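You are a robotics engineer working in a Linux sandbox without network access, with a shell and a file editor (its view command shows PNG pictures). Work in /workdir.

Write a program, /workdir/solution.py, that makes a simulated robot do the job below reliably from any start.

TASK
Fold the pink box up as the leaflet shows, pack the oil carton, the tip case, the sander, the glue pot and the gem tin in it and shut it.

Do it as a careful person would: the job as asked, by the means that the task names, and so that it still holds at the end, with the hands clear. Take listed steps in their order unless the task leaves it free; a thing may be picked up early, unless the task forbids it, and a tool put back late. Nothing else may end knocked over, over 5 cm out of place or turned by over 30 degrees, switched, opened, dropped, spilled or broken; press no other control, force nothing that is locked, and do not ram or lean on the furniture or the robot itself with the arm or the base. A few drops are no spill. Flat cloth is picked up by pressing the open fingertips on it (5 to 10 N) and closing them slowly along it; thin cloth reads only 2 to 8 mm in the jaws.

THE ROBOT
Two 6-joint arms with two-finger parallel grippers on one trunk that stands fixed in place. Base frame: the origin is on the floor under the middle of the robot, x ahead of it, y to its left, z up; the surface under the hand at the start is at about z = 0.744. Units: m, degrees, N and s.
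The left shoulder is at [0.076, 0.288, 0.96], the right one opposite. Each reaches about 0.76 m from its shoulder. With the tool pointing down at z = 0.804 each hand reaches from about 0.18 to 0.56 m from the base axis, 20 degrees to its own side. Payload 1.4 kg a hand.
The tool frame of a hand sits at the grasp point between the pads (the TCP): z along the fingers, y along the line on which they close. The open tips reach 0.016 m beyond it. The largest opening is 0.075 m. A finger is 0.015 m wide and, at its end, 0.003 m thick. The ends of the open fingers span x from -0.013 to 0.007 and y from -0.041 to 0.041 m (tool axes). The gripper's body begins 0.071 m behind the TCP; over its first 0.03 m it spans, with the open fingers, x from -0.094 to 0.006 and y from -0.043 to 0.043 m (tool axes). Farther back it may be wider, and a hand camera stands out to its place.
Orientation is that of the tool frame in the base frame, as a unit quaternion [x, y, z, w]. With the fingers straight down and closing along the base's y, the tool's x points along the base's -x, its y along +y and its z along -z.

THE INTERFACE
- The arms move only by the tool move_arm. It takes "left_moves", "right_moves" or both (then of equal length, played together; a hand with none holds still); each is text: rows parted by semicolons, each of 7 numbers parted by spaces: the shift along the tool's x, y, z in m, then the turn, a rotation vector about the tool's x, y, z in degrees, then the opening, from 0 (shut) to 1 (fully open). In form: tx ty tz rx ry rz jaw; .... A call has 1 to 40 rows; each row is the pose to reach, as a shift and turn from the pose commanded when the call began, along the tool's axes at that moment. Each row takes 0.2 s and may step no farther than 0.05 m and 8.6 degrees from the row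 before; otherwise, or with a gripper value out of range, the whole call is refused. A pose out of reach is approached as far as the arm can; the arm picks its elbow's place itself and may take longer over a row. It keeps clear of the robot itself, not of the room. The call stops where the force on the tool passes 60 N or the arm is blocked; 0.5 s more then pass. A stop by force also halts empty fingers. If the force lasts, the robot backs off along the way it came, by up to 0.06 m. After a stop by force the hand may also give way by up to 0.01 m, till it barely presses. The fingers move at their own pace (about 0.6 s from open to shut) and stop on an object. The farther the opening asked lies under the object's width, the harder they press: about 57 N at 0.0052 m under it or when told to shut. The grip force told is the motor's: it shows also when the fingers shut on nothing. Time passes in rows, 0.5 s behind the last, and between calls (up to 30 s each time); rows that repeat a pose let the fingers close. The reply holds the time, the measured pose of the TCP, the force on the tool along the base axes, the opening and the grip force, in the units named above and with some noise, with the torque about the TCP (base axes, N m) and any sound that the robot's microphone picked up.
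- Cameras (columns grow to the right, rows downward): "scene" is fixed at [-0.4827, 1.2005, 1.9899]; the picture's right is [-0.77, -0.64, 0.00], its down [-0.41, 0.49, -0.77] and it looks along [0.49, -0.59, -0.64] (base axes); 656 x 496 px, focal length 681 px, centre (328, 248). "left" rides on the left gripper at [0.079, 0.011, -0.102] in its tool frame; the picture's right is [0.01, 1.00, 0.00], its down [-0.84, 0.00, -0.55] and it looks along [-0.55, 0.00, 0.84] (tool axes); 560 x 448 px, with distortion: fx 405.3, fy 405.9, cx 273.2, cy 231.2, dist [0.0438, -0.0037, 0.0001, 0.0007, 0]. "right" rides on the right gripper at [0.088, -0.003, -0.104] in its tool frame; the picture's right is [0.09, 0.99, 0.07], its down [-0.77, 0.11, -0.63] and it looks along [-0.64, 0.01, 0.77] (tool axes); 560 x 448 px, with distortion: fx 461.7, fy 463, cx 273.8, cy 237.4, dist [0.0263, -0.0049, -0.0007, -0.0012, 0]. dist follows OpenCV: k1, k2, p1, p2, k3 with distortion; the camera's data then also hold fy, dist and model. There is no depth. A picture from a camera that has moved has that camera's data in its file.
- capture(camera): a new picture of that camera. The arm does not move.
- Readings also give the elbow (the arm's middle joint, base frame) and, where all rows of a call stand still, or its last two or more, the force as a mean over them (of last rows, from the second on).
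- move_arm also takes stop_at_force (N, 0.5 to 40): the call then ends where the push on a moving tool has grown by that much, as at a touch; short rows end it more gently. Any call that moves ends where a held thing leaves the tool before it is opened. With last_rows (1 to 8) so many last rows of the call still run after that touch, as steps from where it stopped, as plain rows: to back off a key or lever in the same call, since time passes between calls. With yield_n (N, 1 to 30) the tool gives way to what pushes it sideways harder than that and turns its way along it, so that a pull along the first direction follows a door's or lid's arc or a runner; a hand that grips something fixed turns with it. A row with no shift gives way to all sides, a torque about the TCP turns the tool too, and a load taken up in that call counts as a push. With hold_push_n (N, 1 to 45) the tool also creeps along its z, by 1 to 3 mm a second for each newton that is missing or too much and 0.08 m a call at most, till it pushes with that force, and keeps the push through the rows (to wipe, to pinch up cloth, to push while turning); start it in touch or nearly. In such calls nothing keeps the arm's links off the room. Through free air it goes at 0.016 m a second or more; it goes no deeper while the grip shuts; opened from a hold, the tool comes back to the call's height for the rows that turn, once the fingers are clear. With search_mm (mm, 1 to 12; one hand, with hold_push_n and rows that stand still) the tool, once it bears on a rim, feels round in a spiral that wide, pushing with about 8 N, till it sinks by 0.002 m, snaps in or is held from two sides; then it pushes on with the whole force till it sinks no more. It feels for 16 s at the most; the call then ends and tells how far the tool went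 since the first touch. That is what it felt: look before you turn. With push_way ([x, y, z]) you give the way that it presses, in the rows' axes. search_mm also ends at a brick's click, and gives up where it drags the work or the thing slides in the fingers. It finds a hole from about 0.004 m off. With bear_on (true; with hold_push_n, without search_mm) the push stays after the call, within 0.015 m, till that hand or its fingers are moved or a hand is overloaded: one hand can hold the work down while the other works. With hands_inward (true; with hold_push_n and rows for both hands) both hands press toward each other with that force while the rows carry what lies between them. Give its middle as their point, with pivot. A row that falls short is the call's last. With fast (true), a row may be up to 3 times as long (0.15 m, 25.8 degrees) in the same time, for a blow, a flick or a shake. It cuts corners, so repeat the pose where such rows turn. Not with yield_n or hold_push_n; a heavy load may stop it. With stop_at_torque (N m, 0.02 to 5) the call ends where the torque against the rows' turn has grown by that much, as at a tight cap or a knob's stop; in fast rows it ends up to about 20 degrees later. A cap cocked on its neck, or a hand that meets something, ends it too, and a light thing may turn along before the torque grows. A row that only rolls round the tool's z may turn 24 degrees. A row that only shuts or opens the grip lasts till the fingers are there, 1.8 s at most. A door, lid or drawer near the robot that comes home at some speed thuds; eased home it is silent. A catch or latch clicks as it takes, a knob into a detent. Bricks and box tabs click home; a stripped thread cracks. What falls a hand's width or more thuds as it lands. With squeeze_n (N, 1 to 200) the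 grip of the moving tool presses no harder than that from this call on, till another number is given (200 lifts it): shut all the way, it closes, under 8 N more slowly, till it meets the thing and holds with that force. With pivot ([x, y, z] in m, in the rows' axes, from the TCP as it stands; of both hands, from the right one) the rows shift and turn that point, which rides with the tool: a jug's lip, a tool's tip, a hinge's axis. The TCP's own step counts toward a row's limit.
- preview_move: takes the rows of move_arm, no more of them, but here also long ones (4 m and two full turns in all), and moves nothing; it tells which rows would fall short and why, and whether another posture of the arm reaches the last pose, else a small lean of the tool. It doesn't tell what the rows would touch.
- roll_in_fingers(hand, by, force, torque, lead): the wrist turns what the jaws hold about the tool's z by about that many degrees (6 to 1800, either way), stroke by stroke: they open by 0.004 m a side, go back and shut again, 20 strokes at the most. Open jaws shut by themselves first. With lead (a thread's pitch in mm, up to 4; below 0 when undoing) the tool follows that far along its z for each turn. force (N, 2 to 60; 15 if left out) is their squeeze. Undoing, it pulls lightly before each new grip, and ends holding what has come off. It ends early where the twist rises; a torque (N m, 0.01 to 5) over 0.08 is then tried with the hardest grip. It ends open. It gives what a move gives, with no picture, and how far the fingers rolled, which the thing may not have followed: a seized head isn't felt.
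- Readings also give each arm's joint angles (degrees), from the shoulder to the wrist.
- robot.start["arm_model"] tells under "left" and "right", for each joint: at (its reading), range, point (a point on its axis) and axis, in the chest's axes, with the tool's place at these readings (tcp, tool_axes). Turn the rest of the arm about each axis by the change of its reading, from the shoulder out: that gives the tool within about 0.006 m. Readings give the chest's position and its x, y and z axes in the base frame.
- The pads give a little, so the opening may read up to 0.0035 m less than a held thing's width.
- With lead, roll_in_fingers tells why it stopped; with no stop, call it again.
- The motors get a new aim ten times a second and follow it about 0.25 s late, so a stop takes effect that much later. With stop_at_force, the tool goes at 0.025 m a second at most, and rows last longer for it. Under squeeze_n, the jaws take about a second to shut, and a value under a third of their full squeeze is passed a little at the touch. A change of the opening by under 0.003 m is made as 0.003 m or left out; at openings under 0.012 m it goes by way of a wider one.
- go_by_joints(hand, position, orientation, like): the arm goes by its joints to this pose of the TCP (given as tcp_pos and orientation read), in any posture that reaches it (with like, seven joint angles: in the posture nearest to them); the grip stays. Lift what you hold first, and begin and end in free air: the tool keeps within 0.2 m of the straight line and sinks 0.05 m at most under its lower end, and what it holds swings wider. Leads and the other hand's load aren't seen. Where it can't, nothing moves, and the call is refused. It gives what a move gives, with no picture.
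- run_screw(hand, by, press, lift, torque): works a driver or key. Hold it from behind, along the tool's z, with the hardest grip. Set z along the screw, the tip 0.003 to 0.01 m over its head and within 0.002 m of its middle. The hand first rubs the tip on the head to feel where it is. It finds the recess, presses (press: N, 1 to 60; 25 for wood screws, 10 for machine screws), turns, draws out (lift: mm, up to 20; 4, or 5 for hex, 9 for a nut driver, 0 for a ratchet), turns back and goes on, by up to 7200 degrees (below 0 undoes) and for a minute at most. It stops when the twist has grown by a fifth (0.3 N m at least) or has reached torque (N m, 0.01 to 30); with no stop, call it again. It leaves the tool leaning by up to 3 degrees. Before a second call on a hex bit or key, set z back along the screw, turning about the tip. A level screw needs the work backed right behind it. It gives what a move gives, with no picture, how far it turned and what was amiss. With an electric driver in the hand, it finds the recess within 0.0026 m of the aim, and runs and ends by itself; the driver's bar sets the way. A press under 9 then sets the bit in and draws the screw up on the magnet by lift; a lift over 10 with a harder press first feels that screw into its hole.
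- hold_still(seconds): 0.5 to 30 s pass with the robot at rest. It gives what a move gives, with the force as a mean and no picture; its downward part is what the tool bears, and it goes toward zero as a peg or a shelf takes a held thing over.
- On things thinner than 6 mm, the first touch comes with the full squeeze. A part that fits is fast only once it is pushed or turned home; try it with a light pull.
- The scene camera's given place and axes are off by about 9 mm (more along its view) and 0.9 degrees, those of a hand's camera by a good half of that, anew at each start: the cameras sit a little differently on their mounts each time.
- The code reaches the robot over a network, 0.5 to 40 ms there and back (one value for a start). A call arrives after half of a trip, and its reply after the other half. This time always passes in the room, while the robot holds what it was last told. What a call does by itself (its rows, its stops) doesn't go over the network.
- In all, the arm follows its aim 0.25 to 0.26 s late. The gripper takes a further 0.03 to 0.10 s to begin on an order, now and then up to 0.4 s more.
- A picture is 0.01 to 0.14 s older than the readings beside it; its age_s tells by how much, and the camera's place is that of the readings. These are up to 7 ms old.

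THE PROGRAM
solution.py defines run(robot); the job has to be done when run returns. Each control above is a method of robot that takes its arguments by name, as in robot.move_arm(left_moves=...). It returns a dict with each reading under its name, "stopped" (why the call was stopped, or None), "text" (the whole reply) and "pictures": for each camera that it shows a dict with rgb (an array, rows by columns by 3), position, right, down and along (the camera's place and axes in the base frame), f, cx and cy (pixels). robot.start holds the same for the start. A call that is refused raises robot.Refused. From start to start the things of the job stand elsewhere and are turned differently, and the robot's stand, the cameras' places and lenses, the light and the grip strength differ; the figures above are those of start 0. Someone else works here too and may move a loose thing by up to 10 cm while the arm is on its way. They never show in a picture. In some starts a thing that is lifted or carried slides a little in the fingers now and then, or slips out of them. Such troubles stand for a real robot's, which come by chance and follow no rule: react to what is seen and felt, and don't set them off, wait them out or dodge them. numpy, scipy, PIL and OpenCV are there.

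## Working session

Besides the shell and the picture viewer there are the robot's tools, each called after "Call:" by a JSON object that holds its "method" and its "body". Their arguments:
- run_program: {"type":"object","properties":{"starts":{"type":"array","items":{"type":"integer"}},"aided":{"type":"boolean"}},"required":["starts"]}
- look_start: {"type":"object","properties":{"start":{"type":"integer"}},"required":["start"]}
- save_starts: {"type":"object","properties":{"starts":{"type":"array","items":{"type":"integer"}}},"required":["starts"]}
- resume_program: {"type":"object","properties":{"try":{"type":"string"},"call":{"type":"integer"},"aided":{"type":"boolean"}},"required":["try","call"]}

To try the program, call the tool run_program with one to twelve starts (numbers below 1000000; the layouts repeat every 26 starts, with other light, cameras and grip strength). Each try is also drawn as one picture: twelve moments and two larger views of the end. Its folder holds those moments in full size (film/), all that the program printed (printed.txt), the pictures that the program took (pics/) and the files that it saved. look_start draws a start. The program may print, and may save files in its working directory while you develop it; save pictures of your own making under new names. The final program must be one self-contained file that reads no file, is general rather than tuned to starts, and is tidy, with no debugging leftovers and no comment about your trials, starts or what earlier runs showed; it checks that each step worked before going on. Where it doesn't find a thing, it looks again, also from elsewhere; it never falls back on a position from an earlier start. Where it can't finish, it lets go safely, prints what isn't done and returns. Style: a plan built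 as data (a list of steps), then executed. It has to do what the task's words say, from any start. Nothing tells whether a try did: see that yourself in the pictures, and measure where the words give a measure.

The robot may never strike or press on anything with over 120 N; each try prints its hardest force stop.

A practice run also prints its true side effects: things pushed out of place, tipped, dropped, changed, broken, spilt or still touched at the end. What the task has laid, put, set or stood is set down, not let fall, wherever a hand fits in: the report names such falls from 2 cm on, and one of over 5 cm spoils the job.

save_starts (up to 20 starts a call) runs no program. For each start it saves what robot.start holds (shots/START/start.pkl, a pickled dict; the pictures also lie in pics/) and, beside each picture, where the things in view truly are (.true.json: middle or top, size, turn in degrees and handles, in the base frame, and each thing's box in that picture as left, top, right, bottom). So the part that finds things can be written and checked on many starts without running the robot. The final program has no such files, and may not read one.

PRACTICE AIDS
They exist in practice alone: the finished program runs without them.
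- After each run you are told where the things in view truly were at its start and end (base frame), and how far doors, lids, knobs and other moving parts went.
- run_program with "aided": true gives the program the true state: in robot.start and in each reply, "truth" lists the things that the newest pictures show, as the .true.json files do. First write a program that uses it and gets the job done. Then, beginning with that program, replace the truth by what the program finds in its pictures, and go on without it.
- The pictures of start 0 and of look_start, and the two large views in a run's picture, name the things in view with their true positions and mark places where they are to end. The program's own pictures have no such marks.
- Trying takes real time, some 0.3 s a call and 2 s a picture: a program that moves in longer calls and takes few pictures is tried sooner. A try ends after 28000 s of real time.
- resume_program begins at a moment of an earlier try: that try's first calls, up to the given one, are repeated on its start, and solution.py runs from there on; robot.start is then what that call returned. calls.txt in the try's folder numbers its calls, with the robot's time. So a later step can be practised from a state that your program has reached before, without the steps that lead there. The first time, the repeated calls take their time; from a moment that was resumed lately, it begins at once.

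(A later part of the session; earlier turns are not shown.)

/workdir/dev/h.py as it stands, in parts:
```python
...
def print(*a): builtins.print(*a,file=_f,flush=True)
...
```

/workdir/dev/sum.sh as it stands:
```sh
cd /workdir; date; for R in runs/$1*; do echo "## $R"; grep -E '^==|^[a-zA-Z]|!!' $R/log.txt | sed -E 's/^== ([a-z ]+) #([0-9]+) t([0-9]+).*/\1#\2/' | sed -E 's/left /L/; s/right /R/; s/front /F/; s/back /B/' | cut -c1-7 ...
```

Call:
{"method": "run_program", "body": {"starts": [34,35,36,39,40,42,51,44,27,47], "aided": true}}

```text
start 34: the program ran to its end; ended at 570 s after 471 calls; force stops 1, the hardest at 60 N; side effects: none; picture: runs/118_start34/film.png
truly, at the start (base frame, m): pink box middle [0.391, 0.229, 0.749], turned -79.0 degrees; oil carton middle [0.375, 0.027, 0.765], turned -145.0 degrees; pink box inside top [0.392, 0.229, 0.75], turned -79.0 degrees; tip case middle [0.417, -0.021, 0.764], turned -160.0 degrees; sander middle [0.464, -0.09, 0.765], turned -126.0 degrees; glue pot middle [0.533, -0.086, 0.764], turned 135.0 degrees; gem tin middle [0.513, -0.15, 0.765], turned 76.0 degrees; pink box front wall middle [0.292, 0.21, 0.749], turned to -0.0 degrees (shut 90.0, open 0.0); pink box wall top middle [0.265, 0.205, 0.749], turned to -0.0 degrees (shut 90.0, open 0.0); pink box inner wall middle [0.238, 0.2, 0.749], turned to -0.0 degrees (shut 90.0, open 0.0); pink box right front ear middle [0.312, 0.092, 0.749], turned to -0.0 degrees (shut 90.0, open 0.0); pink box right side middle [0.413, 0.11, 0.749], turned to 0.0 degrees (shut 90.0, open 0.0); pink box left front ear middle [0.268, 0.328, 0.749], turned to -0.0 degrees (shut 90.0, open 0.0); pink box left side middle [0.368,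 0.347, 0.749], turned to 0.0 degrees (shut 90.0, open 0.0); pink box back wall middle [0.49, 0.247, 0.749], turned to -0.0 degrees (shut 90.0, open 0.0); pink box right back ear middle [0.511, 0.129, 0.749], turned to 0.0 degrees (shut 90.0, open 0.0)
truly, at the end (base frame, m): pink box middle [0.316, 0.272, 0.149], turned -79.0 degrees; oil carton middle [0.375, 0.027, 0.765], turned -145.0 degrees; pink box inside top [0.316, 0.272, 0.151], turned -79.0 degrees; tip case middle [0.417, -0.021, 0.764], turned -160.0 degrees; sander middle [0.464, -0.09, 0.765], turned -126.0 degrees; glue pot middle [0.533, -0.086, 0.764], turned 135.0 degrees; gem tin middle [0.513, -0.15, 0.765], turned 76.0 degrees; kit goods board middle [0.466, -0.066, 0.752], turned 43.0 degrees
truly, parts that move: pink box front wall turns from 90 (shut) to 0 (open) degrees: -0 at the start, -0.5 to -0 on the way, -0.1 at the end; pink box wall top turns from 90 (shut) to 0 (open) degrees: -0 at the start, -0 to -0 on the way, -0 at the end; pink box inner wall turns from 90 (shut) to 0 (open) degrees: -0 at the start, -0 to -0 on the way, -0 at the end; pink box right front ear turns from 90 (shut) to 0 (open) degrees: -0 at the start, -0 to 0.3 on the way, 0.3 at the end; pink box right side turns from 90 (shut) to 0 (open) degrees: 0 at the start, 0 to 84.5 on the way, 53.7 at the end; pink box left front ear turns from 90 (shut) to 0 (open) degrees: -0 at the start, -24.3 to -0 on the way, -10.3 at the end; pink box left side turns from 90 (shut) to 0 (open) degrees: 0 at the start, 0 to 144.9 on the way, 84.6 at the end; pink box back wall turns from 90 (shut) to 0 (open) degrees: -0 at the start, -3.4 to -0 on the way, -3.4 at the end

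start 35: the program ran to its end; ended at 612 s after 416 calls; force stops 0; side effects: none; picture: runs/118_start35/film.png
truly, at the start (base frame, m): pink box middle [0.435, 0.111, 0.733], turned -93.0 degrees; oil carton middle [0.59, -0.158, 0.75], turned 111.0 degrees; pink box inside top [0.436, 0.111, 0.734], turned -93.0 degrees; tip case middle [0.511, -0.152, 0.749], turned 88.0 degrees; sander middle [0.46, -0.131, 0.749], turned 105.0 degrees; glue pot middle [0.414, -0.155, 0.749], turned -68.0 degrees; gem tin middle [0.382, -0.063, 0.749], turned -90.0 degrees; pink box wall top middle [0.307, 0.118, 0.733], turned to -0.0 degrees (shut 90.0, open 0.0); pink box front wall middle [0.334, 0.117, 0.733], turned to -0.0 degrees (shut 90.0, open 0.0); pink box inner wall middle [0.28, 0.119, 0.733], turned to 0.0 degrees (shut 90.0, open 0.0); kit goods board middle [0.475, -0.141, 0.736], turned -111.0 degrees; pink box right front ear middle [0.326, -0.004, 0.733], turned to -0.0 degrees (shut 90.0, open 0.0); pink box left front ear middle [0.339, 0.237, 0.733], turned to -0.0 degrees (shut 90.0, open 0.0); pink box right side middle [0.428, -0.009, 0.733], turned to 0.0 degrees (shut 90.0, open 0.0); pink box left side middle [0.441, 0.232, 0.733], turned to 0.0 degrees (shut 90.0, open 0.0); pink box right back ear middle [0.528, -0.015, 0.733], turned to 0.0 degrees (shut 90.0, open 0.0)
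truly, at the end (base frame, m): pink box middle [0.444, 0.224, 0.733], turned -101.0 degrees; oil carton middle [0.59, -0.159, 0.75], turned 112.0 degrees; pink box inside top [0.446, 0.223, 0.735], turned -101.0 degrees; tip case middle [0.511, -0.155, 0.749], turned 90.0 degrees; sander middle [0.459, -0.136, 0.749], turned 106.0 degrees; glue pot middle [0.414, -0.161, 0.749], turned -66.0 degrees; gem tin middle [0.379, -0.07, 0.749], turned -89.0 degrees; pink box right side middle [0.424, 0.117, 0.754], turned to 60.1 degrees (shut 90.0, open 0.0); pink box right front ear middle [0.323, 0.137, 0.754], turned to -0.0 degrees (shut 90.0, open 0.0); pink box front wall middle [0.345, 0.243, 0.733], turned to 0.0 degrees (shut 90.0, open 0.0); pink box wall top middle [0.318, 0.248, 0.733], turned to -0.0 degrees (shut 90.0, open 0.0); pink box inner wall middle [0.292, 0.253, 0.733], turned to -0.0 degrees (shut 90.0, open 0.0); pink box left side middle [0.463, 0.32, 0.757], turned to 84.9 degrees (shut 90.0, open 0.0); pink box left front ear middle [0.364, 0.345, 0.756], turned to -10.4 degrees (shut 90.0, open 0.0); pink box right back ear middle [0.522, 0.098, 0.754], turned to 0.0 degrees (shut 90.0, open 0.0); pink box back wall middle [0.543, 0.204, 0.733], turned to 0.0 degrees (shut 90.0, open 0.0)
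truly, parts that move: pink box wall top turns from 90 (shut) to 0 (open) degrees: -0 at the start, -0 to -0 on the way, -0 at the end; pink box front wall turns from 90 (shut) to 0 (open) degrees: -0 at the start, -0 to 0.1 on the way, 0 at the end; pink box inner wall turns from 90 (shut) to 0 (open) degrees: 0 at the start, 0 to 0 on the way, -0 at the end; pink box right front ear turns from 90 (shut) to 0 (open) degrees: -0 at the start, -0 to -0 on the way, -0 at the end; pink box left front ear turns from 90 (shut) to 0 (open) degrees: -0 at the start, -24.9 to -0 on the way, -10.4 at the end; pink box right side turns from 90 (shut) to 0 (open) degrees: 0 at the start, 0 to 85.8 on the way, 60.1 at the end; pink box left side turns from 90 (shut) to 0 (open) degrees: 0 at the start, 0 to 145.1 on the way, 84.9 at the end; pink box right back ear turns from 90 (shut) to 0 (open) degrees: 0 at the start, 0 to 0 on the way, 0 at the end

start 36: the program ran to its end; ended at 1832 s after 854 calls; force stops 0; side effects: none; picture: runs/118_start36/film.png
truly, at the start (base frame, m): pink box middle [0.38, 0.153, 0.738], turned -79.0 degrees; oil carton middle [0.572, -0.078, 0.754], turned 77.0 degrees; pink box inside top [0.381, 0.153, 0.739], turned -79.0 degrees; tip case middle [0.512, -0.09, 0.753], turned 87.0 degrees; sander middle [0.446, -0.109, 0.754], turned -120.0 degrees; glue pot middle [0.375, -0.122, 0.754], turned -83.0 degrees; gem tin middle [0.345, -0.063, 0.755], turned 113.0 degrees; pink box front wall middle [0.281, 0.133, 0.738], turned to -0.0 degrees (shut 90.0, open 0.0); pink box wall top middle [0.254, 0.128, 0.738], turned to -0.0 degrees (shut 90.0, open 0.0); pink box inner wall middle [0.228, 0.122, 0.738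], turned to -0.0 degrees (shut 90.0, open 0.0); pink box right front ear middle [0.303, 0.014, 0.738], turned to -0.0 degrees (shut 90.0, open 0.0); pink box right side middle [0.403, 0.034, 0.738], turned to 0.0 degrees (shut 90.0, open 0.0); pink box left front ear middle [0.256, 0.251, 0.738], turned to -0.0 degrees (shut 90.0, open 0.0); pink box left side middle [0.356, 0.271, 0.738], turned to 0.0 degrees (shut 90.0, open 0.0); pink box back wall middle [0.479, 0.172, 0.738], turned to -0.0 degrees (shut 90.0, open 0.0); pink box right back ear middle [0.502, 0.054, 0.738], turned to 0.0 degrees (shut 90.0, open 0.0)
truly, at the end (base frame, m): pink box middle [0.301, -0.016, 0.738], turned 7.0 degrees; pink box wall top middle [0.31, -0.089, 0.786], turned to 87.2 degrees (shut 90.0, open 0.0); pink box lid middle [0.3, -0.009, 0.788], turned to 90.6 degrees (shut 90.0, open 0.0); pink box lid flap middle [0.309, -0.081, 0.772], turned to 88.6 degrees (shut 90.0, open 0.0); pink box left lid wing middle [0.21, -0.024, 0.77], turned to 92.0 degrees (shut 90.0, open 0.0); pink box left front ear middle [0.243, -0.097, 0.762], turned to 89.6 degrees (shut 90.0, open 0.0); pink box back wall middle [0.292, 0.061, 0.762], turned to 87.2 degrees (shut 90.0, open 0.0); pink box inner wall middle [0.31, -0.085, 0.763], turned to 92.0 degrees (shut 90.0, open 0.0); pink box left back ear middle [0.223, 0.048, 0.762], turned to 89.4 degrees (shut 90.0, open 0.0); pink box front wall middle [0.311, -0.092, 0.762], turned to 89.4 degrees (shut 90.0, open 0.0); pink box left side middle [0.205, -0.028, 0.762], turned to 89.1 degrees (shut 90.0, open 0.0); pink box right lid wing middle [0.391, -0.001, 0.77], turned to 92.3 degrees (shut 90.0, open 0.0); pink box right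 side middle [0.397, -0.004, 0.762], turned to 89.1 degrees (shut 90.0, open 0.0); kit goods board middle [0.468, -0.138, 0.741], turned -77.0 degrees
truly, parts that move: pink box front wall turns from 90 (shut) to 0 (open) degrees: -0 at the start, -0 to 91.5 on the way, 89.4 at the end; pink box wall top turns from 90 (shut) to 0 (open) degrees: -0 at the start, -0 to 98.6 on the way, 87.2 at the end; pink box inner wall turns from 90 (shut) to 0 (open) degrees: -0 at the start, -0 to 121 on the way, 92 at the end; pink box right front ear turns from 90 (shut) to 0 (open) degrees: -0 at the start, -23.1 to 172 on the way, 89.6 at the end; pink box right side turns from 90 (shut) to 0 (open) degrees: 0 at the start, 0 to 144.4 on the way, 89.1 at the end; pink box left front ear turns from 90 (shut) to 0 (open) degrees: -0 at the start, -20.8 to 172 on the way, 89.6 at the end; pink box left side turns from 90 (shut) to 0 (open) degrees: 0 at the start, 0 to 143.6 on the way, 89.1 at the end; pink box back wall turns from 90 (shut) to 0 (open) degrees: -0 at the start, -0.9 to 91.6 on the way, 87.2 at the end

start 39: the program ran to its end; ended at 1712 s after 1021 calls; force stops 0; side effects: none; picture: runs/118_start39/film.png
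truly, at the start (base frame, m): pink box middle [0.435, 0.23, 0.75], turned -12.0 degrees; oil carton middle [0.592, -0.161, 0.766], turned 64.0 degrees; pink box inside top [0.435, 0.232, 0.751], turned -12.0 degrees; tip case middle [0.533, -0.151, 0.765], turned 48.0 degrees; sander middle [0.501, -0.097, 0.766], turned 57.0 degrees; glue pot middle [0.429, -0.122, 0.766], turned -1.0 degrees; gem tin middle [0.426, -0.069, 0.766], turned 41.0 degrees; pink box left front ear middle [0.296, 0.154, 0.75], turned to -0.0 degrees (shut 90.0, open 0.0); pink box left side middle [0.317, 0.255, 0.75], turned to -0.0 degrees (shut 90.0, open 0.0); pink box front wall middle [0.415, 0.132, 0.75], turned to -0.0 degrees (shut 90.0, open 0.0); pink box wall top middle [0.409, 0.105, 0.75], turned to -0.0 degrees (shut 90.0, open 0.0); pink box inner wall middle [0.404, 0.079, 0.75], turned to -0.0 degrees (shut 90.0, open 0.0); pink box left back ear middle [0.337, 0.353, 0.75], turned to 0.0 degrees (shut 90.0, open 0.0); pink box back wall middle [0.455, 0.329, 0.75], turned to -0.0 degrees (shut 90.0, open 0.0); pink box right front ear middle [0.533, 0.106, 0.75], turned to -0.0 degrees (shut 90.0, open 0.0); pink box right side middle [0.553, 0.206, 0.75], turned to 0.0 degrees (shut 90.0, open 0.0)
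truly, at the end (base frame, m): pink box middle [0.381, 0.107, 0.75], turned -17.0 degrees; pink box wall top middle [0.359, 0.037, 0.798], turned to 87.6 degrees (shut 90.0, open 0.0); pink box lid middle [0.383, 0.114, 0.799], turned to 92.0 degrees (shut 90.0, open 0.0); pink box lid flap middle [0.362, 0.045, 0.78], turned to 87.5 degrees (shut 90.0, open 0.0); pink box left front ear middle [0.295, 0.057, 0.774], turned to 89.6 degrees (shut 90.0, open 0.0); pink box inner wall middle [0.36, 0.041, 0.775], turned to 91.6 degrees (shut 90.0, open 0.0); pink box left back ear middle [0.336, 0.198, 0.774], turned to 89.4 degrees (shut 90.0, open 0.0); pink box front wall middle [0.358, 0.034, 0.774], turned to 89.4 degrees (shut 90.0, open 0.0); pink box left lid wing middle [0.294, 0.138, 0.78], turned to 90.1 degrees (shut 90.0, open 0.0); pink box left side middle [0.289, 0.135, 0.774], turned to 90.0 degrees (shut 90.0, open 0.0); pink box back wall middle [0.404, 0.181, 0.774], turned to 87.3 degrees (shut 90.0, open 0.0); pink box right lid wing middle [0.469, 0.084, 0.78], turned to 94.5 degrees (shut 90.0, open 0.0); pink box right side middle [0.473, 0.079, 0.774], turned to 90.1 degrees (shut 90.0, open 0.0); kit goods board middle [0.498, -0.115, 0.753], turned -122.0 degrees
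truly, parts that move: pink box left front ear turns from 90 (shut) to 0 (open) degrees: -0 at the start, -22.6 to 172 on the way, 89.6 at the end; pink box left side turns from 90 (shut) to 0 (open) degrees: -0 at the start, -0 to 144.2 on the way, 90 at the end; pink box front wall turns from 90 (shut) to 0 (open) degrees: -0 at the start, -1.1 to 91.4 on the way, 89.4 at the end; pink box wall top turns from 90 (shut) to 0 (open) degrees: -0 at the start, -0.6 to 98.2 on the way, 87.6 at the end; pink box inner wall turns from 90 (shut) to 0 (open) degrees: -0 at the start, -0.3 to 120 on the way, 91.6 at the end; pink box left back ear turns from 90 (shut) to 0 (open) degrees: 0 at the start, -22.6 to 172 on the way, 89.4 at the end; pink box back wall turns from 90 (shut) to 0 (open) degrees: -0 at the start, -1.5 to 90.8 on the way, 87.3 at the end; pink box right front ear turns from 90 (shut) to 0 (open) degrees: -0 at the start, -23.7 to 172 on the way, 89.6 at the end

start 40: the program ran to its end; ended at 1208 s after 696 calls; force stops 0; side effects: none; picture: runs/118_start40/film.png
truly, at the start (base frame, m): pink box middle [0.344, 0.039, 0.741], turned -70.0 degrees; oil carton middle [0.525, -0.221, 0.758], turned 98.0 degrees; pink box inside top [0.346, 0.039, 0.742], turned -70.0 degrees; tip case middle [0.445, -0.227, 0.756], turned 77.0 degrees; sander middle [0.388, -0.248, 0.757], turned 76.0 degrees; glue pot middle [0.331, -0.256, 0.756], turned 170.0 degrees; gem tin middle [0.293, -0.224, 0.757], turned -115.0 degrees; pink box front wall middle [0.249, 0.004, 0.741], turned to -0.0 degrees (shut 90.0, open 0.0); pink box wall top middle [0.224, -0.005, 0.741], turned to -0.0 degrees (shut 90.0, open 0.0); pink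 box inner wall middle [0.199, -0.015, 0.741], turned to -0.0 degrees (shut 90.0, open 0.0); pink box left front ear middle [0.206, 0.116, 0.741], turned to -0.0 degrees (shut 90.0, open 0.0); pink box right front ear middle [0.29, -0.11, 0.741], turned to -0.0 degrees (shut 90.0, open 0.0); pink box left side middle [0.302, 0.152, 0.741], turned to 0.0 degrees (shut 90.0, open 0.0); pink box right side middle [0.386, -0.074, 0.741], turned to 0.0 degrees (shut 90.0, open 0.0); pink box back wall middle [0.439, 0.074, 0.741], turned to -0.0 degrees (shut 90.0, open 0.0); pink box left back ear middle [0.396, 0.186, 0.741], turned to 0.0 degrees (shut 90.0, open 0.0)
truly, at the end (base frame, m): pink box middle [0.367, 0.095, 0.741], turned -20.0 degrees; pink box wall top middle [0.342, 0.025, 0.789], turned to 89.1 degrees (shut 90.0, open 0.0); pink box lid flap middle [0.345, 0.033, 0.772], turned to 88.0 degrees (shut 90.0, open 0.0); pink box lid middle [0.369, 0.101, 0.791], turned to 91.4 degrees (shut 90.0, open 0.0); pink box inner wall middle [0.343, 0.029, 0.766], turned to 90.0 degrees (shut 90.0, open 0.0); pink box front wall middle [0.341, 0.022, 0.765], turned to 89.4 degrees (shut 90.0, open 0.0); pink box left lid wing middle [0.284, 0.129, 0.772], turned to 98.2 degrees (shut 90.0, open 0.0); pink box left back ear middle [0.327, 0.187, 0.765], turned to 89.4 degrees (shut 90.0, open 0.0); pink box left side middle [0.276, 0.127, 0.765], turned to 90.2 degrees (shut 90.0, open 0.0); pink box back wall middle [0.393, 0.168, 0.765], turned to 87.3 degrees (shut 90.0, open 0.0); pink box right lid wing middle [0.454, 0.067, 0.772], turned to 92.9 degrees (shut 90.0, open 0.0); pink box right side middle [0.457, 0.062, 0.765], turned to 90.2 degrees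 (shut 90.0, open 0.0); kit goods board middle [0.399, -0.236, 0.744], turned -93.0 degrees; leaflet middle [0.654, 0.466, 0.872], turned -96.0 degrees
truly, parts that move: pink box front wall turns from 90 (shut) to 0 (open) degrees: -0 at the start, -0.2 to 91.3 on the way, 89.4 at the end; pink box wall top turns from 90 (shut) to 0 (open) degrees: -0 at the start, -0 to 99 on the way, 89.1 at the end; pink box inner wall turns from 90 (shut) to 0 (open) degrees: -0 at the start, -0 to 119.7 on the way, 90 at the end; pink box left front ear turns from 90 (shut) to 0 (open) degrees: -0 at the start, -18.3 to 172 on the way, 89.6 at the end; pink box right front ear turns from 90 (shut) to 0 (open) degrees: -0 at the start, -21.8 to 172 on the way, 89.6 at the end; pink box left side turns from 90 (shut) to 0 (open) degrees: 0 at the start, 0 to 142.7 on the way, 90.2 at the end; pink box right side turns from 90 (shut) to 0 (open) degrees: 0 at the start, 0 to 144 on the way, 90.2 at the end; pink box back wall turns from 90 (shut) to 0 (open) degrees: -0 at the start, -0.9 to 90.6 on the way, 87.3 at the end

start 42: the program ran to its end; ended at 613 s after 416 calls; force stops 0; side effects: none; picture: runs/118_start42/film.png
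truly, at the start (base frame, m): pink box middle [0.443, 0.248, 0.735], turned -100.0 degrees; oil carton middle [0.475, 0.006, 0.753], turned 3.0 degrees; pink box inside top [0.445, 0.248, 0.737], turned -100.0 degrees; tip case middle [0.451, -0.056, 0.75], turned 158.0 degrees; sander middle [0.409, -0.113, 0.752], turned -175.0 degrees; glue pot middle [0.366, -0.218, 0.751], turned -100.0 degrees; gem tin middle [0.434, -0.16, 0.752], turned 41.0 degrees; pink box right front ear middle [0.321, 0.147, 0.735], turned to -0.0 degrees (shut 90.0, open 0.0); pink box right side middle [0.422, 0.129, 0.735], turned to 0.0 degrees (shut 90.0, open 0.0); pink box front wall middle [0.344, 0.266, 0.735], turned to -0.0 degrees (shut 90.0, open 0.0); pink box wall top middle [0.317, 0.27, 0.735], turned to -0.0 degrees (shut 90.0, open 0.0); pink box inner wall middle [0.29, 0.275, 0.735], turned to -0.0 degrees (shut 90.0, open 0.0); pink box right back ear middle [0.521, 0.112, 0.735], turned to 0.0 degrees (shut 90.0, open 0.0); pink box back wall middle [0.542, 0.231, 0.735], turned to -0.0 degrees (shut 90.0, open 0.0); pink box left front ear middle [0.363, 0.384, 0.735], turned to -0.0 degrees (shut 90.0, open 0.0); pink box left side middle [0.464, 0.367, 0.735], turned to 0.0 degrees (shut 90.0, open 0.0)
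truly, at the end (base frame, m): pink box middle [0.437, 0.249, 0.735], turned -100.0 degrees; oil carton middle [0.475, 0.006, 0.753], turned 3.0 degrees; pink box inside top [0.439, 0.249, 0.737], turned -100.0 degrees; tip case middle [0.451, -0.056, 0.75], turned 158.0 degrees; sander middle [0.409, -0.113, 0.752], turned -175.0 degrees; glue pot middle [0.366, -0.218, 0.751], turned -100.0 degrees; gem tin middle [0.434, -0.16, 0.752], turned 41.0 degrees; pink box right front ear middle [0.318, 0.157, 0.755], turned to -0.0 degrees (shut 90.0, open 0.0); pink box right side middle [0.419, 0.14, 0.755], turned to 53.4 degrees (shut 90.0, open 0.0); pink box front wall middle [0.338, 0.266, 0.735], turned to 0.1 degrees (shut 90.0, open 0.0); pink box wall top middle [0.311, 0.271, 0.735], turned to -0.0 degrees (shut 90.0, open 0.0); pink box inner wall middle [0.284, 0.275, 0.735], turned to -0.0 degrees (shut 90.0, open 0.0); pink box right back ear middle [0.517, 0.123, 0.755], turned to 0.0 degrees (shut 90.0, open 0.0); pink box left front ear middle [0.353, 0.366, 0.759], turned to -1.0 degrees (shut 90.0, open 0.0); kit goods board middle [0.435, -0.109, 0.738], turned -17.0 degrees; pink box left side middle [0.454, 0.348, 0.759], turned to 80.9 degrees (shut 90.0, open 0.0)
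truly, parts that move: pink box right front ear turns from 90 (shut) to 0 (open) degrees: -0 at the start, -0 to -0 on the way, -0 at the end; pink box right side turns from 90 (shut) to 0 (open) degrees: 0 at the start, 0 to 81.9 on the way, 53.4 at the end; pink box front wall turns from 90 (shut) to 0 (open) degrees: -0 at the start, -0 to 0.1 on the way, 0.1 at the end; pink box wall top turns from 90 (shut) to 0 (open) degrees: -0 at the start, -0 to -0 on the way, -0 at the end; pink box inner wall turns from 90 (shut) to 0 (open) degrees: -0 at the start, -0 to -0 on the way, -0 at the end; pink box right back ear turns from 90 (shut) to 0 (open) degrees: 0 at the start, 0 to 0 on the way, 0 at the end; pink box back wall turns from 90 (shut) to 0 (open) degrees: -0 at the start, -0 to -0 on the way, 0 at the end; pink box left front ear turns from 90 (shut) to 0 (open) degrees: -0 at the start, -6.1 to -0 on the way, -1 at the end

start 51: the program ran to its end; ended at 1519 s after 909 calls; force stops 1, the hardest at 95 N; side effects: none; picture: runs/118_start51/film.png
truly, at the start (base frame, m): pink box middle [0.384, 0.107, 0.751], turned -110.0 degrees; oil carton middle [0.499, -0.302, 0.768], turned -154.0 degrees; pink box inside top [0.386, 0.107, 0.753], turned -110.0 degrees; tip case middle [0.487, -0.241, 0.766], turned -162.0 degrees; sander middle [0.462, -0.17, 0.767], turned -160.0 degrees; glue pot middle [0.554, -0.331, 0.768], turned 168.0 degrees; gem tin middle [0.534, -0.384, 0.767], turned 85.0 degrees; pink box right front ear middle [0.247, 0.028, 0.751], turned to -0.0 degrees (shut 90.0, open 0.0); pink box right side middle [0.344, -0.006, 0.751], turned to 0.0 degrees (shut 90.0, open 0.0); pink box front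 wall middle [0.289, 0.141, 0.751], turned to -0.0 degrees (shut 90.0, open 0.0); pink box wall top middle [0.263, 0.15, 0.751], turned to -0.0 degrees (shut 90.0, open 0.0); pink box inner wall middle [0.238, 0.159, 0.751], turned to -0.0 degrees (shut 90.0, open 0.0); pink box right back ear middle [0.438, -0.04, 0.751], turned to 0.0 degrees (shut 90.0, open 0.0); pink box back wall middle [0.479, 0.073, 0.751], turned to -0.0 degrees (shut 90.0, open 0.0); pink box left front ear middle [0.328, 0.255, 0.751], turned to -0.0 degrees (shut 90.0, open 0.0); pink box left side middle [0.425, 0.221, 0.751], turned to 0.0 degrees (shut 90.0, open 0.0)
truly, at the end (base frame, m): pink box middle [0.366, 0.094, 0.751], turned -20.0 degrees; pink box wall top middle [0.341, 0.024, 0.8], turned to 81.3 degrees (shut 90.0, open 0.0); pink box lid middle [0.368, 0.1, 0.8], turned to 92.2 degrees (shut 90.0, open 0.0); pink box lid flap middle [0.344, 0.032, 0.781], turned to 87.4 degrees (shut 90.0, open 0.0); pink box inner wall middle [0.342, 0.028, 0.777], turned to 97.8 degrees (shut 90.0, open 0.0); pink box front wall middle [0.34, 0.021, 0.775], turned to 89.5 degrees (shut 90.0, open 0.0); pink box left back ear middle [0.326, 0.186, 0.775], turned to 89.4 degrees (shut 90.0, open 0.0); pink box left lid wing middle [0.282, 0.129, 0.781], turned to 92.4 degrees (shut 90.0, open 0.0); pink box left side middle [0.275, 0.127, 0.775], turned to 90.0 degrees (shut 90.0, open 0.0); pink box back wall middle [0.393, 0.167, 0.775], turned to 87.3 degrees (shut 90.0, open 0.0); pink box right lid wing middle [0.453, 0.066, 0.781], turned to 92.2 degrees (shut 90.0, open 0.0); pink box right side middle [0.456, 0.061, 0.775], turned to 90.7 degrees (shut 90.0, open 0.0); kit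 goods board middle [0.501, -0.273, 0.754], turned 25.0 degrees
truly, parts that move: pink box right front ear turns from 90 (shut) to 0 (open) degrees: -0 at the start, -19.5 to 172 on the way, 89.6 at the end; pink box right side turns from 90 (shut) to 0 (open) degrees: 0 at the start, 0 to 143 on the way, 90.7 at the end; pink box front wall turns from 90 (shut) to 0 (open) degrees: -0 at the start, -0 to 91.4 on the way, 89.5 at the end; pink box wall top turns from 90 (shut) to 0 (open) degrees: -0 at the start, -0.1 to 95.1 on the way, 81.3 at the end; pink box inner wall turns from 90 (shut) to 0 (open) degrees: -0 at the start, -0 to 121.9 on the way, 97.8 at the end; pink box right back ear turns from 90 (shut) to 0 (open) degrees: 0 at the start, -19.4 to 172 on the way, 89.5 at the end; pink box back wall turns from 90 (shut) to 0 (open) degrees: -0 at the start, -1.1 to 90.7 on the way, 87.3 at the end; pink box left front ear turns from 90 (shut) to 0 (open) degrees: -0 at the start, -13 to 172 on the way, 89.6 at the end

start 44: the program ran to its end; ended at 1218 s after 723 calls; force stops 0; side effects: kit oil broken; picture: runs/118_start44/film.png
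truly, at the start (base frame, m): pink box middle [0.424, 0.254, 0.744], turned -100.0 degrees; oil carton middle [0.626, -0.046, 0.761], turned 86.0 degrees; pink box inside top [0.426, 0.253, 0.746], turned -100.0 degrees; tip case middle [0.578, -0.074, 0.76], turned -89.0 degrees; sander middle [0.507, -0.103, 0.761], turned -74.0 degrees; glue pot middle [0.402, -0.1, 0.761], turned -8.0 degrees; gem tin middle [0.463, -0.101, 0.761], turned -28.0 degrees; pink box right front ear middle [0.303, 0.152, 0.744], turned to -0.0 degrees (shut 90.0, open 0.0); pink box right side middle [0.404, 0.135, 0.744], turned to 0.0 degrees (shut 90.0, open 0.0); pink box front wall middle [0.325, 0.271, 0.744], turned to -0.0 degrees (shut 90.0, open 0.0); pink box wall top middle [0.298, 0.275, 0.744], turned to -0.0 degrees (shut 90.0, open 0.0); pink box inner wall middle [0.271, 0.28, 0.744], turned to -0.0 degrees (shut 90.0, open 0.0); kit goods board middle [0.515, -0.09, 0.748], turned -81.0 degrees; pink box right back ear middle [0.502, 0.118, 0.744], turned to 0.0 degrees (shut 90.0, open 0.0); pink box back wall middle [0.523, 0.237, 0.744], turned to -0.0 degrees (shut 90.0, open 0.0); pink box left front ear middle [0.344, 0.39, 0.744], turned to -0.0 degrees (shut 90.0, open 0.0)
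truly, at the end (base frame, m): pink box middle [0.36, 0.083, 0.744], turned -19.0 degrees; pink box wall top middle [0.337, 0.014, 0.792], turned to 88.4 degrees (shut 90.0, open 0.0); pink box lid middle [0.363, 0.09, 0.795], turned to 90.6 degrees (shut 90.0, open 0.0); pink box lid flap middle [0.339, 0.022, 0.778], turned to 88.6 degrees (shut 90.0, open 0.0); pink box inner wall middle [0.338, 0.017, 0.769], turned to 90.8 degrees (shut 90.0, open 0.0); pink box front wall middle [0.335, 0.011, 0.768], turned to 89.4 degrees (shut 90.0, open 0.0); pink box left back ear middle [0.318, 0.175, 0.768], turned to 89.6 degrees (shut 90.0, open 0.0); pink box left lid wing middle [0.275, 0.116, 0.777], turned to 93.6 degrees (shut 90.0, open 0.0); pink box left side middle [0.269, 0.115, 0.768], turned to 89.8 degrees (shut 90.0, open 0.0); pink box back wall middle [0.385, 0.157, 0.768], turned to 87.2 degrees (shut 90.0, open 0.0); pink box right lid wing middle [0.447, 0.058, 0.777], turned to 94.0 degrees (shut 90.0, open 0.0); pink box right side middle [0.452, 0.052, 0.768], turned to 90.1 degrees (shut 90.0, open 0.0); kit goods board middle [0.519, -0.09, 0.748], turned -81.0 degrees
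truly, parts that move: pink box right front ear turns from 90 (shut) to 0 (open) degrees: -0 at the start, -23.1 to 172 on the way, 89.6 at the end; pink box right side turns from 90 (shut) to 0 (open) degrees: 0 at the start, 0 to 144.4 on the way, 90.1 at the end; pink box front wall turns from 90 (shut) to 0 (open) degrees: -0 at the start, -0.7 to 91.5 on the way, 89.4 at the end; pink box wall top turns from 90 (shut) to 0 (open) degrees: -0 at the start, -0 to 98.3 on the way, 88.4 at the end; pink box inner wall turns from 90 (shut) to 0 (open) degrees: -0 at the start, -0 to 122.3 on the way, 90.8 at the end; pink box right back ear turns from 90 (shut) to 0 (open) degrees: 0 at the start, -9.7 to 172 on the way, 89.5 at the end; pink box back wall turns from 90 (shut) to 0 (open) degrees: -0 at the start, -1.3 to 90.7 on the way, 87.2 at the end; pink box left front ear turns from 90 (shut) to 0 (open) degrees: -0 at the start, -19.8 to 172 on the way, 89.6 at the end

start 27: the program ran to its end; ended at 1359 s after 851 calls; force stops 0; side effects: none; picture: runs/118_start27/film.png
truly, at the start (base frame, m): pink box middle [0.333, 0.212, 0.737], turned -83.0 degrees; oil carton middle [0.372, -0.28, 0.754], turned 167.0 degrees; pink box inside top [0.335, 0.212, 0.738], turned -83.0 degrees; tip case middle [0.372, -0.196, 0.753], turned 22.0 degrees; sander middle [0.341, -0.145, 0.754], turned 166.0 degrees; glue pot middle [0.308, -0.063, 0.753], turned 83.0 degrees; gem tin middle [0.335, -0.012, 0.753], turned -73.0 degrees; kit goods board middle [0.342, -0.15, 0.74], turned -167.0 degrees; pink box right side middle [0.348, 0.092, 0.737], turned to 0.0 degrees (shut 90.0, open 0.0); pink box right front ear middle [0.246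, 0.079, 0.737], turned to -0.0 degrees (shut 90.0, open 0.0); pink box front wall middle [0.233, 0.199, 0.737], turned to -0.0 degrees (shut 90.0, open 0.0); pink box wall top middle [0.206, 0.196, 0.737], turned to -0.0 degrees (shut 90.0, open 0.0); pink box right back ear middle [0.447, 0.104, 0.737], turned to 0.0 degrees (shut 90.0, open 0.0); pink box inner wall middle [0.179, 0.192, 0.737], turned to 0.0 degrees (shut 90.0, open 0.0); pink box back wall middle [0.433, 0.224, 0.737], turned to -0.0 degrees (shut 90.0, open 0.0); pink box left side middle [0.318, 0.331, 0.737], turned to 0.0 degrees (shut 90.0, open 0.0)
truly, at the end (base frame, m): pink box middle [0.321, 0.134, 0.737], turned -9.0 degrees; pink box wall top middle [0.31, 0.061, 0.785], turned to 87.9 degrees (shut 90.0, open 0.0); pink box lid middle [0.322, 0.141, 0.785], turned to 92.2 degrees (shut 90.0, open 0.0); pink box lid flap middle [0.311, 0.07, 0.766], turned to 87.3 degrees (shut 90.0, open 0.0); pink box inner wall middle [0.31, 0.065, 0.761], turned to 91.2 degrees (shut 90.0, open 0.0); pink box left front ear middle [0.244, 0.072, 0.76], turned to 89.6 degrees (shut 90.0, open 0.0); pink box front wall middle [0.309, 0.058, 0.761], turned to 89.4 degrees (shut 90.0, open 0.0); pink box left lid wing middle [0.231, 0.152, 0.767], turned to 92.6 degrees (shut 90.0, open 0.0); pink box left side middle [0.226, 0.149, 0.761], turned to 90.4 degrees (shut 90.0, open 0.0); pink box left back ear middle [0.263, 0.217, 0.76], turned to 89.4 degrees (shut 90.0, open 0.0); pink box back wall middle [0.333, 0.211, 0.761], turned to 87.3 degrees (shut 90.0, open 0.0); pink box right lid wing middle [0.412, 0.125, 0.767], turned to 92.5 degrees (shut 90.0, open 0.0); pink box right side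 middle [0.417, 0.12, 0.761], turned to 89.5 degrees (shut 90.0, open 0.0); kit goods board middle [0.343, -0.153, 0.74], turned -167.0 degrees; leaflet middle [0.539, 0.586, 0.868], turned -91.0 degrees
truly, parts that move: pink box right side turns from 90 (shut) to 0 (open) degrees: 0 at the start, 0 to 144 on the way, 89.5 at the end; pink box right front ear turns from 90 (shut) to 0 (open) degrees: -0 at the start, -22.1 to 172 on the way, 89.6 at the end; pink box front wall turns from 90 (shut) to 0 (open) degrees: -0 at the start, -0 to 91.3 on the way, 89.4 at the end; pink box wall top turns from 90 (shut) to 0 (open) degrees: -0 at the start, -0 to 98.6 on the way, 87.9 at the end; pink box right back ear turns from 90 (shut) to 0 (open) degrees: 0 at the start, -22 to 172 on the way, 89.4 at the end; pink box inner wall turns from 90 (shut) to 0 (open) degrees: 0 at the start, 0 to 122.3 on the way, 91.2 at the end; pink box back wall turns from 90 (shut) to 0 (open) degrees: -0 at the start, -0.9 to 90.6 on the way, 87.3 at the end; pink box left side turns from 90 (shut) to 0 (open) degrees: 0 at the start, 0 to 143.1 on the way, 90.4 at the end

start 47: the program ran to its end; ended at 1349 s after 815 calls; force stops 0; side effects: none; picture: runs/118_start47/film.png
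truly, at the start (base frame, m): pink box middle [0.35, 0.134, 0.748], turned -102.0 degrees; oil carton middle [0.406, -0.096, 0.764], turned -7.0 degrees; pink box inside top [0.352, 0.133, 0.749], turned -102.0 degrees; tip case middle [0.407, -0.158, 0.764], turned -146.0 degrees; sander middle [0.387, -0.217, 0.765], turned -27.0 degrees; glue pot middle [0.408, -0.293, 0.764], turned 178.0 degrees; gem tin middle [0.348, -0.339, 0.764], turned 11.0 degrees; kit goods board middle [0.399, -0.213, 0.751], turned -8.0 degrees; pink box right front ear middle [0.225, 0.037, 0.748], turned to -0.0 degrees (shut 90.0, open 0.0); pink box right side middle [0.326, 0.016, 0.748], turned to 0.0 degrees (shut 90.0, open 0.0); pink box front wall middle [0.251, 0.154, 0.748], turned to -0.0 degrees (shut 90.0, open 0.0); pink box wall top middle [0.225, 0.16, 0.748], turned to -0.0 degrees (shut 90.0, open 0.0); pink box inner wall middle [0.198, 0.165, 0.748], turned to -0.0 degrees (shut 90.0, open 0.0); pink box right back ear middle [0.424, -0.005, 0.748], turned to 0.0 degrees (shut 90.0, open 0.0); pink box back wall middle [0.449, 0.113, 0.748], turned to -0.0 degrees (shut 90.0, open 0.0); pink box left front ear middle [0.274, 0.273, 0.748], turned to -0.0 degrees (shut 90.0, open 0.0)
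truly, at the end (base frame, m): pink box middle [0.37, 0.112, 0.748], turned -19.0 degrees; pink box wall top middle [0.345, 0.043, 0.796], turned to 88.7 degrees (shut 90.0, open 0.0); pink box lid middle [0.372, 0.119, 0.798], turned to 90.8 degrees (shut 90.0, open 0.0); pink box lid flap middle [0.348, 0.051, 0.781], turned to 88.4 degrees (shut 90.0, open 0.0); pink box inner wall middle [0.347, 0.047, 0.773], turned to 90.4 degrees (shut 90.0, open 0.0); pink box front wall middle [0.344, 0.04, 0.772], turned to 89.4 degrees (shut 90.0, open 0.0); pink box left front ear middle [0.282, 0.066, 0.772], turned to 89.6 degrees (shut 90.0, open 0.0); pink box left back ear middle [0.329, 0.205, 0.772], turned to 89.4 degrees (shut 90.0, open 0.0); pink box left lid wing middle [0.285, 0.146, 0.78], turned to 93.1 degrees (shut 90.0, open 0.0); pink box left side middle [0.279, 0.145, 0.772], turned to 89.6 degrees (shut 90.0, open 0.0); pink box back wall middle [0.396, 0.186, 0.772], turned to 87.2 degrees (shut 90.0, open 0.0); pink box right lid wing middle [0.457, 0.086, 0.78], turned to 93.4 degrees (shut 90.0, open 0.0); pink box right side middle [0.461, 0.08, 0.772], turned to 89.9 degrees (shut 90.0, open 0.0); kit goods board middle [0.403, -0.214, 0.751], turned -6.0 degrees; leaflet middle [0.589, 0.534, 0.879], turned -82.0 degrees
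truly, parts that move: pink box right front ear turns from 90 (shut) to 0 (open) degrees: -0 at the start, -10.6 to 172 on the way, 89.6 at the end; pink box right side turns from 90 (shut) to 0 (open) degrees: 0 at the start, 0 to 139.6 on the way, 89.9 at the end; pink box front wall turns from 90 (shut) to 0 (open) degrees: -0 at the start, -0.3 to 91.4 on the way, 89.4 at the end; pink box wall top turns from 90 (shut) to 0 (open) degrees: -0 at the start, -0 to 97.8 on the way, 88.7 at the end; pink box inner wall turns from 90 (shut) to 0 (open) degrees: -0 at the start, -0 to 118.3 on the way, 90.4 at the end; pink box right back ear turns from 90 (shut) to 0 (open) degrees: 0 at the start, -10.6 to 172 on the way, 89.4 at the end; pink box back wall turns from 90 (shut) to 0 (open) degrees: -0 at the start, -0.9 to 90.6 on the way, 87.2 at the end; pink box left front ear turns from 90 (shut) to 0 (open) degrees: -0 at the start, -18.2 to 172 on the way, 89.6 at the end
```

```bash
cd /workdir && bash dev/sum.sh 118
```

```text
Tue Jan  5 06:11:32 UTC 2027
## runs/118_start27
blank#0;Lside and Rside#41;RFear#120;RBear#199;LFear#233;LBear#294;Fwall#326;!! 399 heard: click, click;Bwall#408;Lwing#461;!! 513 the Rforearm leant on something, up to 4 N;!! 514 the Rforearm leant on something, up to 4 N;Rwing#520;flap#579;oil carton#595;oil carton: the oil carton is not to be seen from close by;tip case#654;tip case: the tip case is not to be seen from close by;sander#726;glue pot#750;gem tin#770;gem tin: the gem tin is not to be seen from close by;lid#819;end#851;

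## runs/118_start34
blank#0;Lside and Rside#41;Lside and Rside: the hands find no room;!! 187 stopped in row 7 (Rhand): the force on the tool passed its limit a;Lside and Rside: stopped in row 7 (right hand): the force on the tool passe;2 Lside and Rside: the box is not where it was;!! 232 heard: thud;8 Lside and Rside: the box is not where it was;GAVE UP Lside and Rside;end#471;

## runs/118_start35
blank#0;Lside and Rside#41;GAVE UP Lside and Rside;end#416;

## runs/118_start36
blank#0;Lside and Rside#42;RFear#120;RBear#169;LFear#203;LBear#249;Fwall#281;!! 360 heard: click, click;Bwall#368;Lwing#421;Rwing#478;flap#536;oil carton#552;oil carton: the box is not where it was;tip case#635;sander#669;glue pot#690;gem tin#710;lid#730;end#854;

## runs/118_start39
blank#0;Lside and Rside#41;!! 45 stopped in row 15 (Rhand): the arm was blocked; the commanded pose ;Lside and Rside: stopped in row 15 (right hand): the arm was blocked; the c;!! 62 stopped in row 15 (Rhand): the arm was blocked; the commanded pose ;Lside and Rside: stopped in row 15 (right hand): the arm was blocked; the c;!! 79 stopped in row 14 (Rhand): the arm was blocked; the commanded pose ;Lside and Rside: stopped in row 14 (right hand): the arm was blocked; the c;!! 96 stopped in row 14 (Rhand): the arm was blocked; the commanded pose ;Lside and Rside: stopped in row 14 (right hand): the arm was blocked; the c;!! 113 stopped in row 14 (Rhand): the arm was blocked; the commanded pose;Lside and Rside: stopped in row 14 (right hand): the arm was blocked; the c;!! 130 stopped in row 14 (Rhand): the arm was blocked; the commanded pose;Lside and Rside: stopped in row 14 (right hand): the arm was blocked; the c;!! 147 stopped in row 14 (Rhand): the arm was blocked; the commanded pose;Lside and Rside: stopped in row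 14 (right hand): the arm was blocked; the c;!! 164 stopped in row 1

## runs/118_start40
blank#0;Lside and Rside#41;RFear#118;RBear#150;LFear#183;LBear#227;Fwall#259;!! 307 heard: click, click;Bwall#316;!! 380 the Lforearm leant on something, up to 4 N;!! 382 the Lforearm leant on something, up to 5 N;Lwing#388;!! 440 stopped in row 18 (Lhand): the held thing left the tool; the comma;!! 441 stopped in row 6 (Lhand): the held thing left the tool; the comman;Rwing#451;flap#510;oil carton#527;tip case#562;sander#583;sander: the sander is not where it was;glue pot#620;gem tin#640;lid#665;end#696;

## runs/118_start42
blank#0;Lside and Rside#41;GAVE UP Lside and Rside;end#416;

## runs/118_start44
blank#0;Lside and Rside#41;RFear#142;RBear#189;LFear#222;LBear#270;Fwall#302;!! 361 heard: click, click;Bwall#370;Lwing#430;Rwing#474;flap#520;oil carton#536;!! 683 heard: crack;tip case#693;sander#693;glue pot#693;gem tin#693;lid#693;end#723;

## runs/118_start47
blank#0;Lside and Rside#41;RFear#191;RBear#237;LFear#270;LBear#302;Fwall#334;!! 393 heard: click, click;Bwall#402;Lwing#458;!! 511 stopped in row 4 (Lhand): the held thing left the tool; the comman;Rwing#521;!! 574 the Lforearm leant on something, up to 6 N;!! 575 the Lforearm leant on something, up to 6 N;flap#581;oil carton#615;oil carton: the oil carton is not to be seen from close by;tip case#679;sander#718;glue pot#738;gem tin#761;lid#784;end#815;

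## runs/118_start51
blank#0;Lside and Rside#41;RFear#118;RBear#150;LFear#184;LBear#216;Fwall#248;!! 315 stopped in row 2 (Rhand): the force on the tool passed its limit a;Fwall: stopped in row 2 (Rhand): the force on the tool passed its limit at ;!! 470 stopped in row 3 (Rhand): the held thing Lthe tool; the commanded ;!! 517 heard: click, click;Bwall#525;Lwing#590;Rwing#649;flap#710;oil carton#726;tip case#751;tip case: the tip case is not to be seen from close by;sander#794;glue pot#814;gem tin#834;gem tin: the gem tin is not to be seen from close by;lid#877;end#909;
```

```bash
cd /workdir && L(){ sed -n "/$2/,/$3/p" runs/118_start$1/log.txt | cut -c1-${5:-130} | head -$4; echo; }; L 34 '== left side' 'thud' 44; L 35 '== left side' GAVE 26; L 39 '== left side' GAVE 6 200; python3 - <<'E'
import re
for s,n in ((39,45),(51,315),(34,187)):
    for l in open('/workdir/runs/118_start%d/calls.txt'%s):
        if re.match(r'\s*%d\b'%n,l): print(l[:300])
E
```

```text
== left side and right side #41 t34 cpu11
 > catch_draft #43
  .stand left 0.0,- rej0 1s
  glance v28 0.90 (396,227,11) d 5,-2,-2,-0.3 
  glance v31 0.89 (395,227,11) d 4,-2,-2,-0.2 LS=28/26
  look v34 0.84 (395,227,11) d 4,-2,-2,-0.5 
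 > sweep_side #61
  .stand left 0.0,- rej0 0s
  glance v37 0.97 (394,225,11) d 3,-4,-2,-0.2 
  look v40 0.89 (395,226,10) d 4,-3,-2,-0.6 LS=86/85 LFE=-10/-10 LBE=-9/-10
 > catch_draft #83
  shift to 360,260 0
  look v43 0.87 (363,258,0) d 5,-4,-2,0.2 
  .stand - -,-,-,0.4,0.0,-,0.0,-,- rej4 6s
left side and right side: the hands find no room
  look v46 0.88 (363,258,0) d 5,-4,-2,0.3 
 > catch_draft #111
  shift to 300,220 30
  look v49 0.77 (301,221,30) d 4,-3,-2,-0.3 
  .stand right -,-,-,-,-,0.7,-,2.5,0.2,-,0.0,-,0.7 rej5 10s
  glance v52 0.81 (303,222,30) d 6,-2,-2,-0.4 
  glance v55 0.71 (302,223,29) d 5,-1,-1,-0.5 RS=5/5
  glance v58 0.75 (303,223,29) d 6,-1,-1,-0.6 RS=39/39
  look v61 0.78 (302,220,30) d 5,-4,-1,-0.1 LS=84/85
 > sweep_side #150
  .stand right -,1.0,-,3.4 rej0 2s
  glance v64 0.76 (302,221,29) d 5,-3,-1,-0.5 
  look v67 0.85 (302,220,30) d 5,-4,-2,-0.4 RS=52/53
 > sweep_side #173
  .stand right -,0.9 rej0 1s
  glance v70 0.79 (301,222,29) d 4,-2,-2,-0.7 
  !! 187 stopped in row 7 (right hand): the force on the tool passed its limit at 60 N (the readings are from after the
left side and right side: stopped in row 7 (right hand): the force on the tool passed its limit at 60 N (the readings are from aft
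  look v73 0.81 (290,251,25) d 5,-5,-2,0.4 RS=55/54
 > sweep_side #200
  .stand right -,0.1 rej0 1s
  glance v76 0.10 (325,263,24) d 48,8,-4,3.9 tilt45 LFE=-7/-10
left side and right side: the box is not where it was
  look v79 0.27 (300,256,29) d 39,4,-2,2.7 LS=68/85 RS=68/54 LBE=-17/-10
  look v82 0.75 (266,248,26) d 5,-4,-2,-0.0 LS=84/85 RS=53/54 LFE=-10/-10 LBE=-10/-10
 > sweep_side #222
  .stand right -,0.0 rej0 1s
  glance v85 0.07 (302,269,28) d 40,17,5,4.2 tilt27 LS=82/85 RS=59/54 LFE=-16/-10
left side and right side: the box is not where it was

== left side and right side #41 t33 cpu11
 > catch_draft #43
  .stand right -,0.5 rej0 1s
  glance v28 0.97 (438,114,-3) d 3,3,-0,0.2 
  glance v31 0.96 (440,103,-5) d 2,3,-0,0.4 RS=8/8
  glance v34 0.94 (441,98,-5) d 3,3,-0,0.1 
  glance v37 0.95 (441,98,-5) d 2,4,-0,0.0 
  glance v40 0.95 (441,97,-5) d 2,3,-0,-0.0 
  look v43 0.95 (434,109,-6) d 2,2,0,0.2 
 > catch_draft #77
  .stand left 0.0,- rej0 1s
  glance v46 0.97 (434,110,-6) d 1,3,0,0.3 
  glance v49 0.92 (437,133,-5) d 0,2,1,0.3 LS=8/10
  glance v52 0.94 (437,126,-4) d 1,1,2,-0.2 LS=28/30 RS=5/6
  look v55 0.89 (433,123,-4) d 0,3,2,-0.2 
 > catch_draft #100
  .stand right -,0.0 rej0 1s
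  glance v58 0.97 (435,122,-4) d 2,2,1,-0.1 
  glance v61 0.95 (434,121,-4) d 1,2,1,-0.1 RS=34/33
  look v64 0.91 (434,120,-4) d 1,1,1,0.0 
 > sweep_side #117
  .stand left 0.0,- rej0 0s
  glance v67 0.95 (435,122,-4) d 1,2,1,0.3 RS=32/33
  look v70 0.87 (435,122,-4) d 0,2,2,-0.2 LS=86/86 LFE=-11/-10 LBE=-10/-10
 > sweep_side #138
  .stand right -,0.1 rej0 1s

== left side and right side #41 t29 cpu9
 > catch_draft #42
  .stand left 0.4,- rej0 1s
  !! 45 stopped in row 15 (right hand): the arm was blocked; the commanded pose is now the measured one
left side and right side: stopped in row 15 (right hand): the arm was blocked; the commanded pose is now the measured one
  look v28 0.81 (430,223,78) d -4,-6,1,0.1 

45 40.5 s move_arm

315 471.7 s move_arm

187 241.5 s move_arm
```

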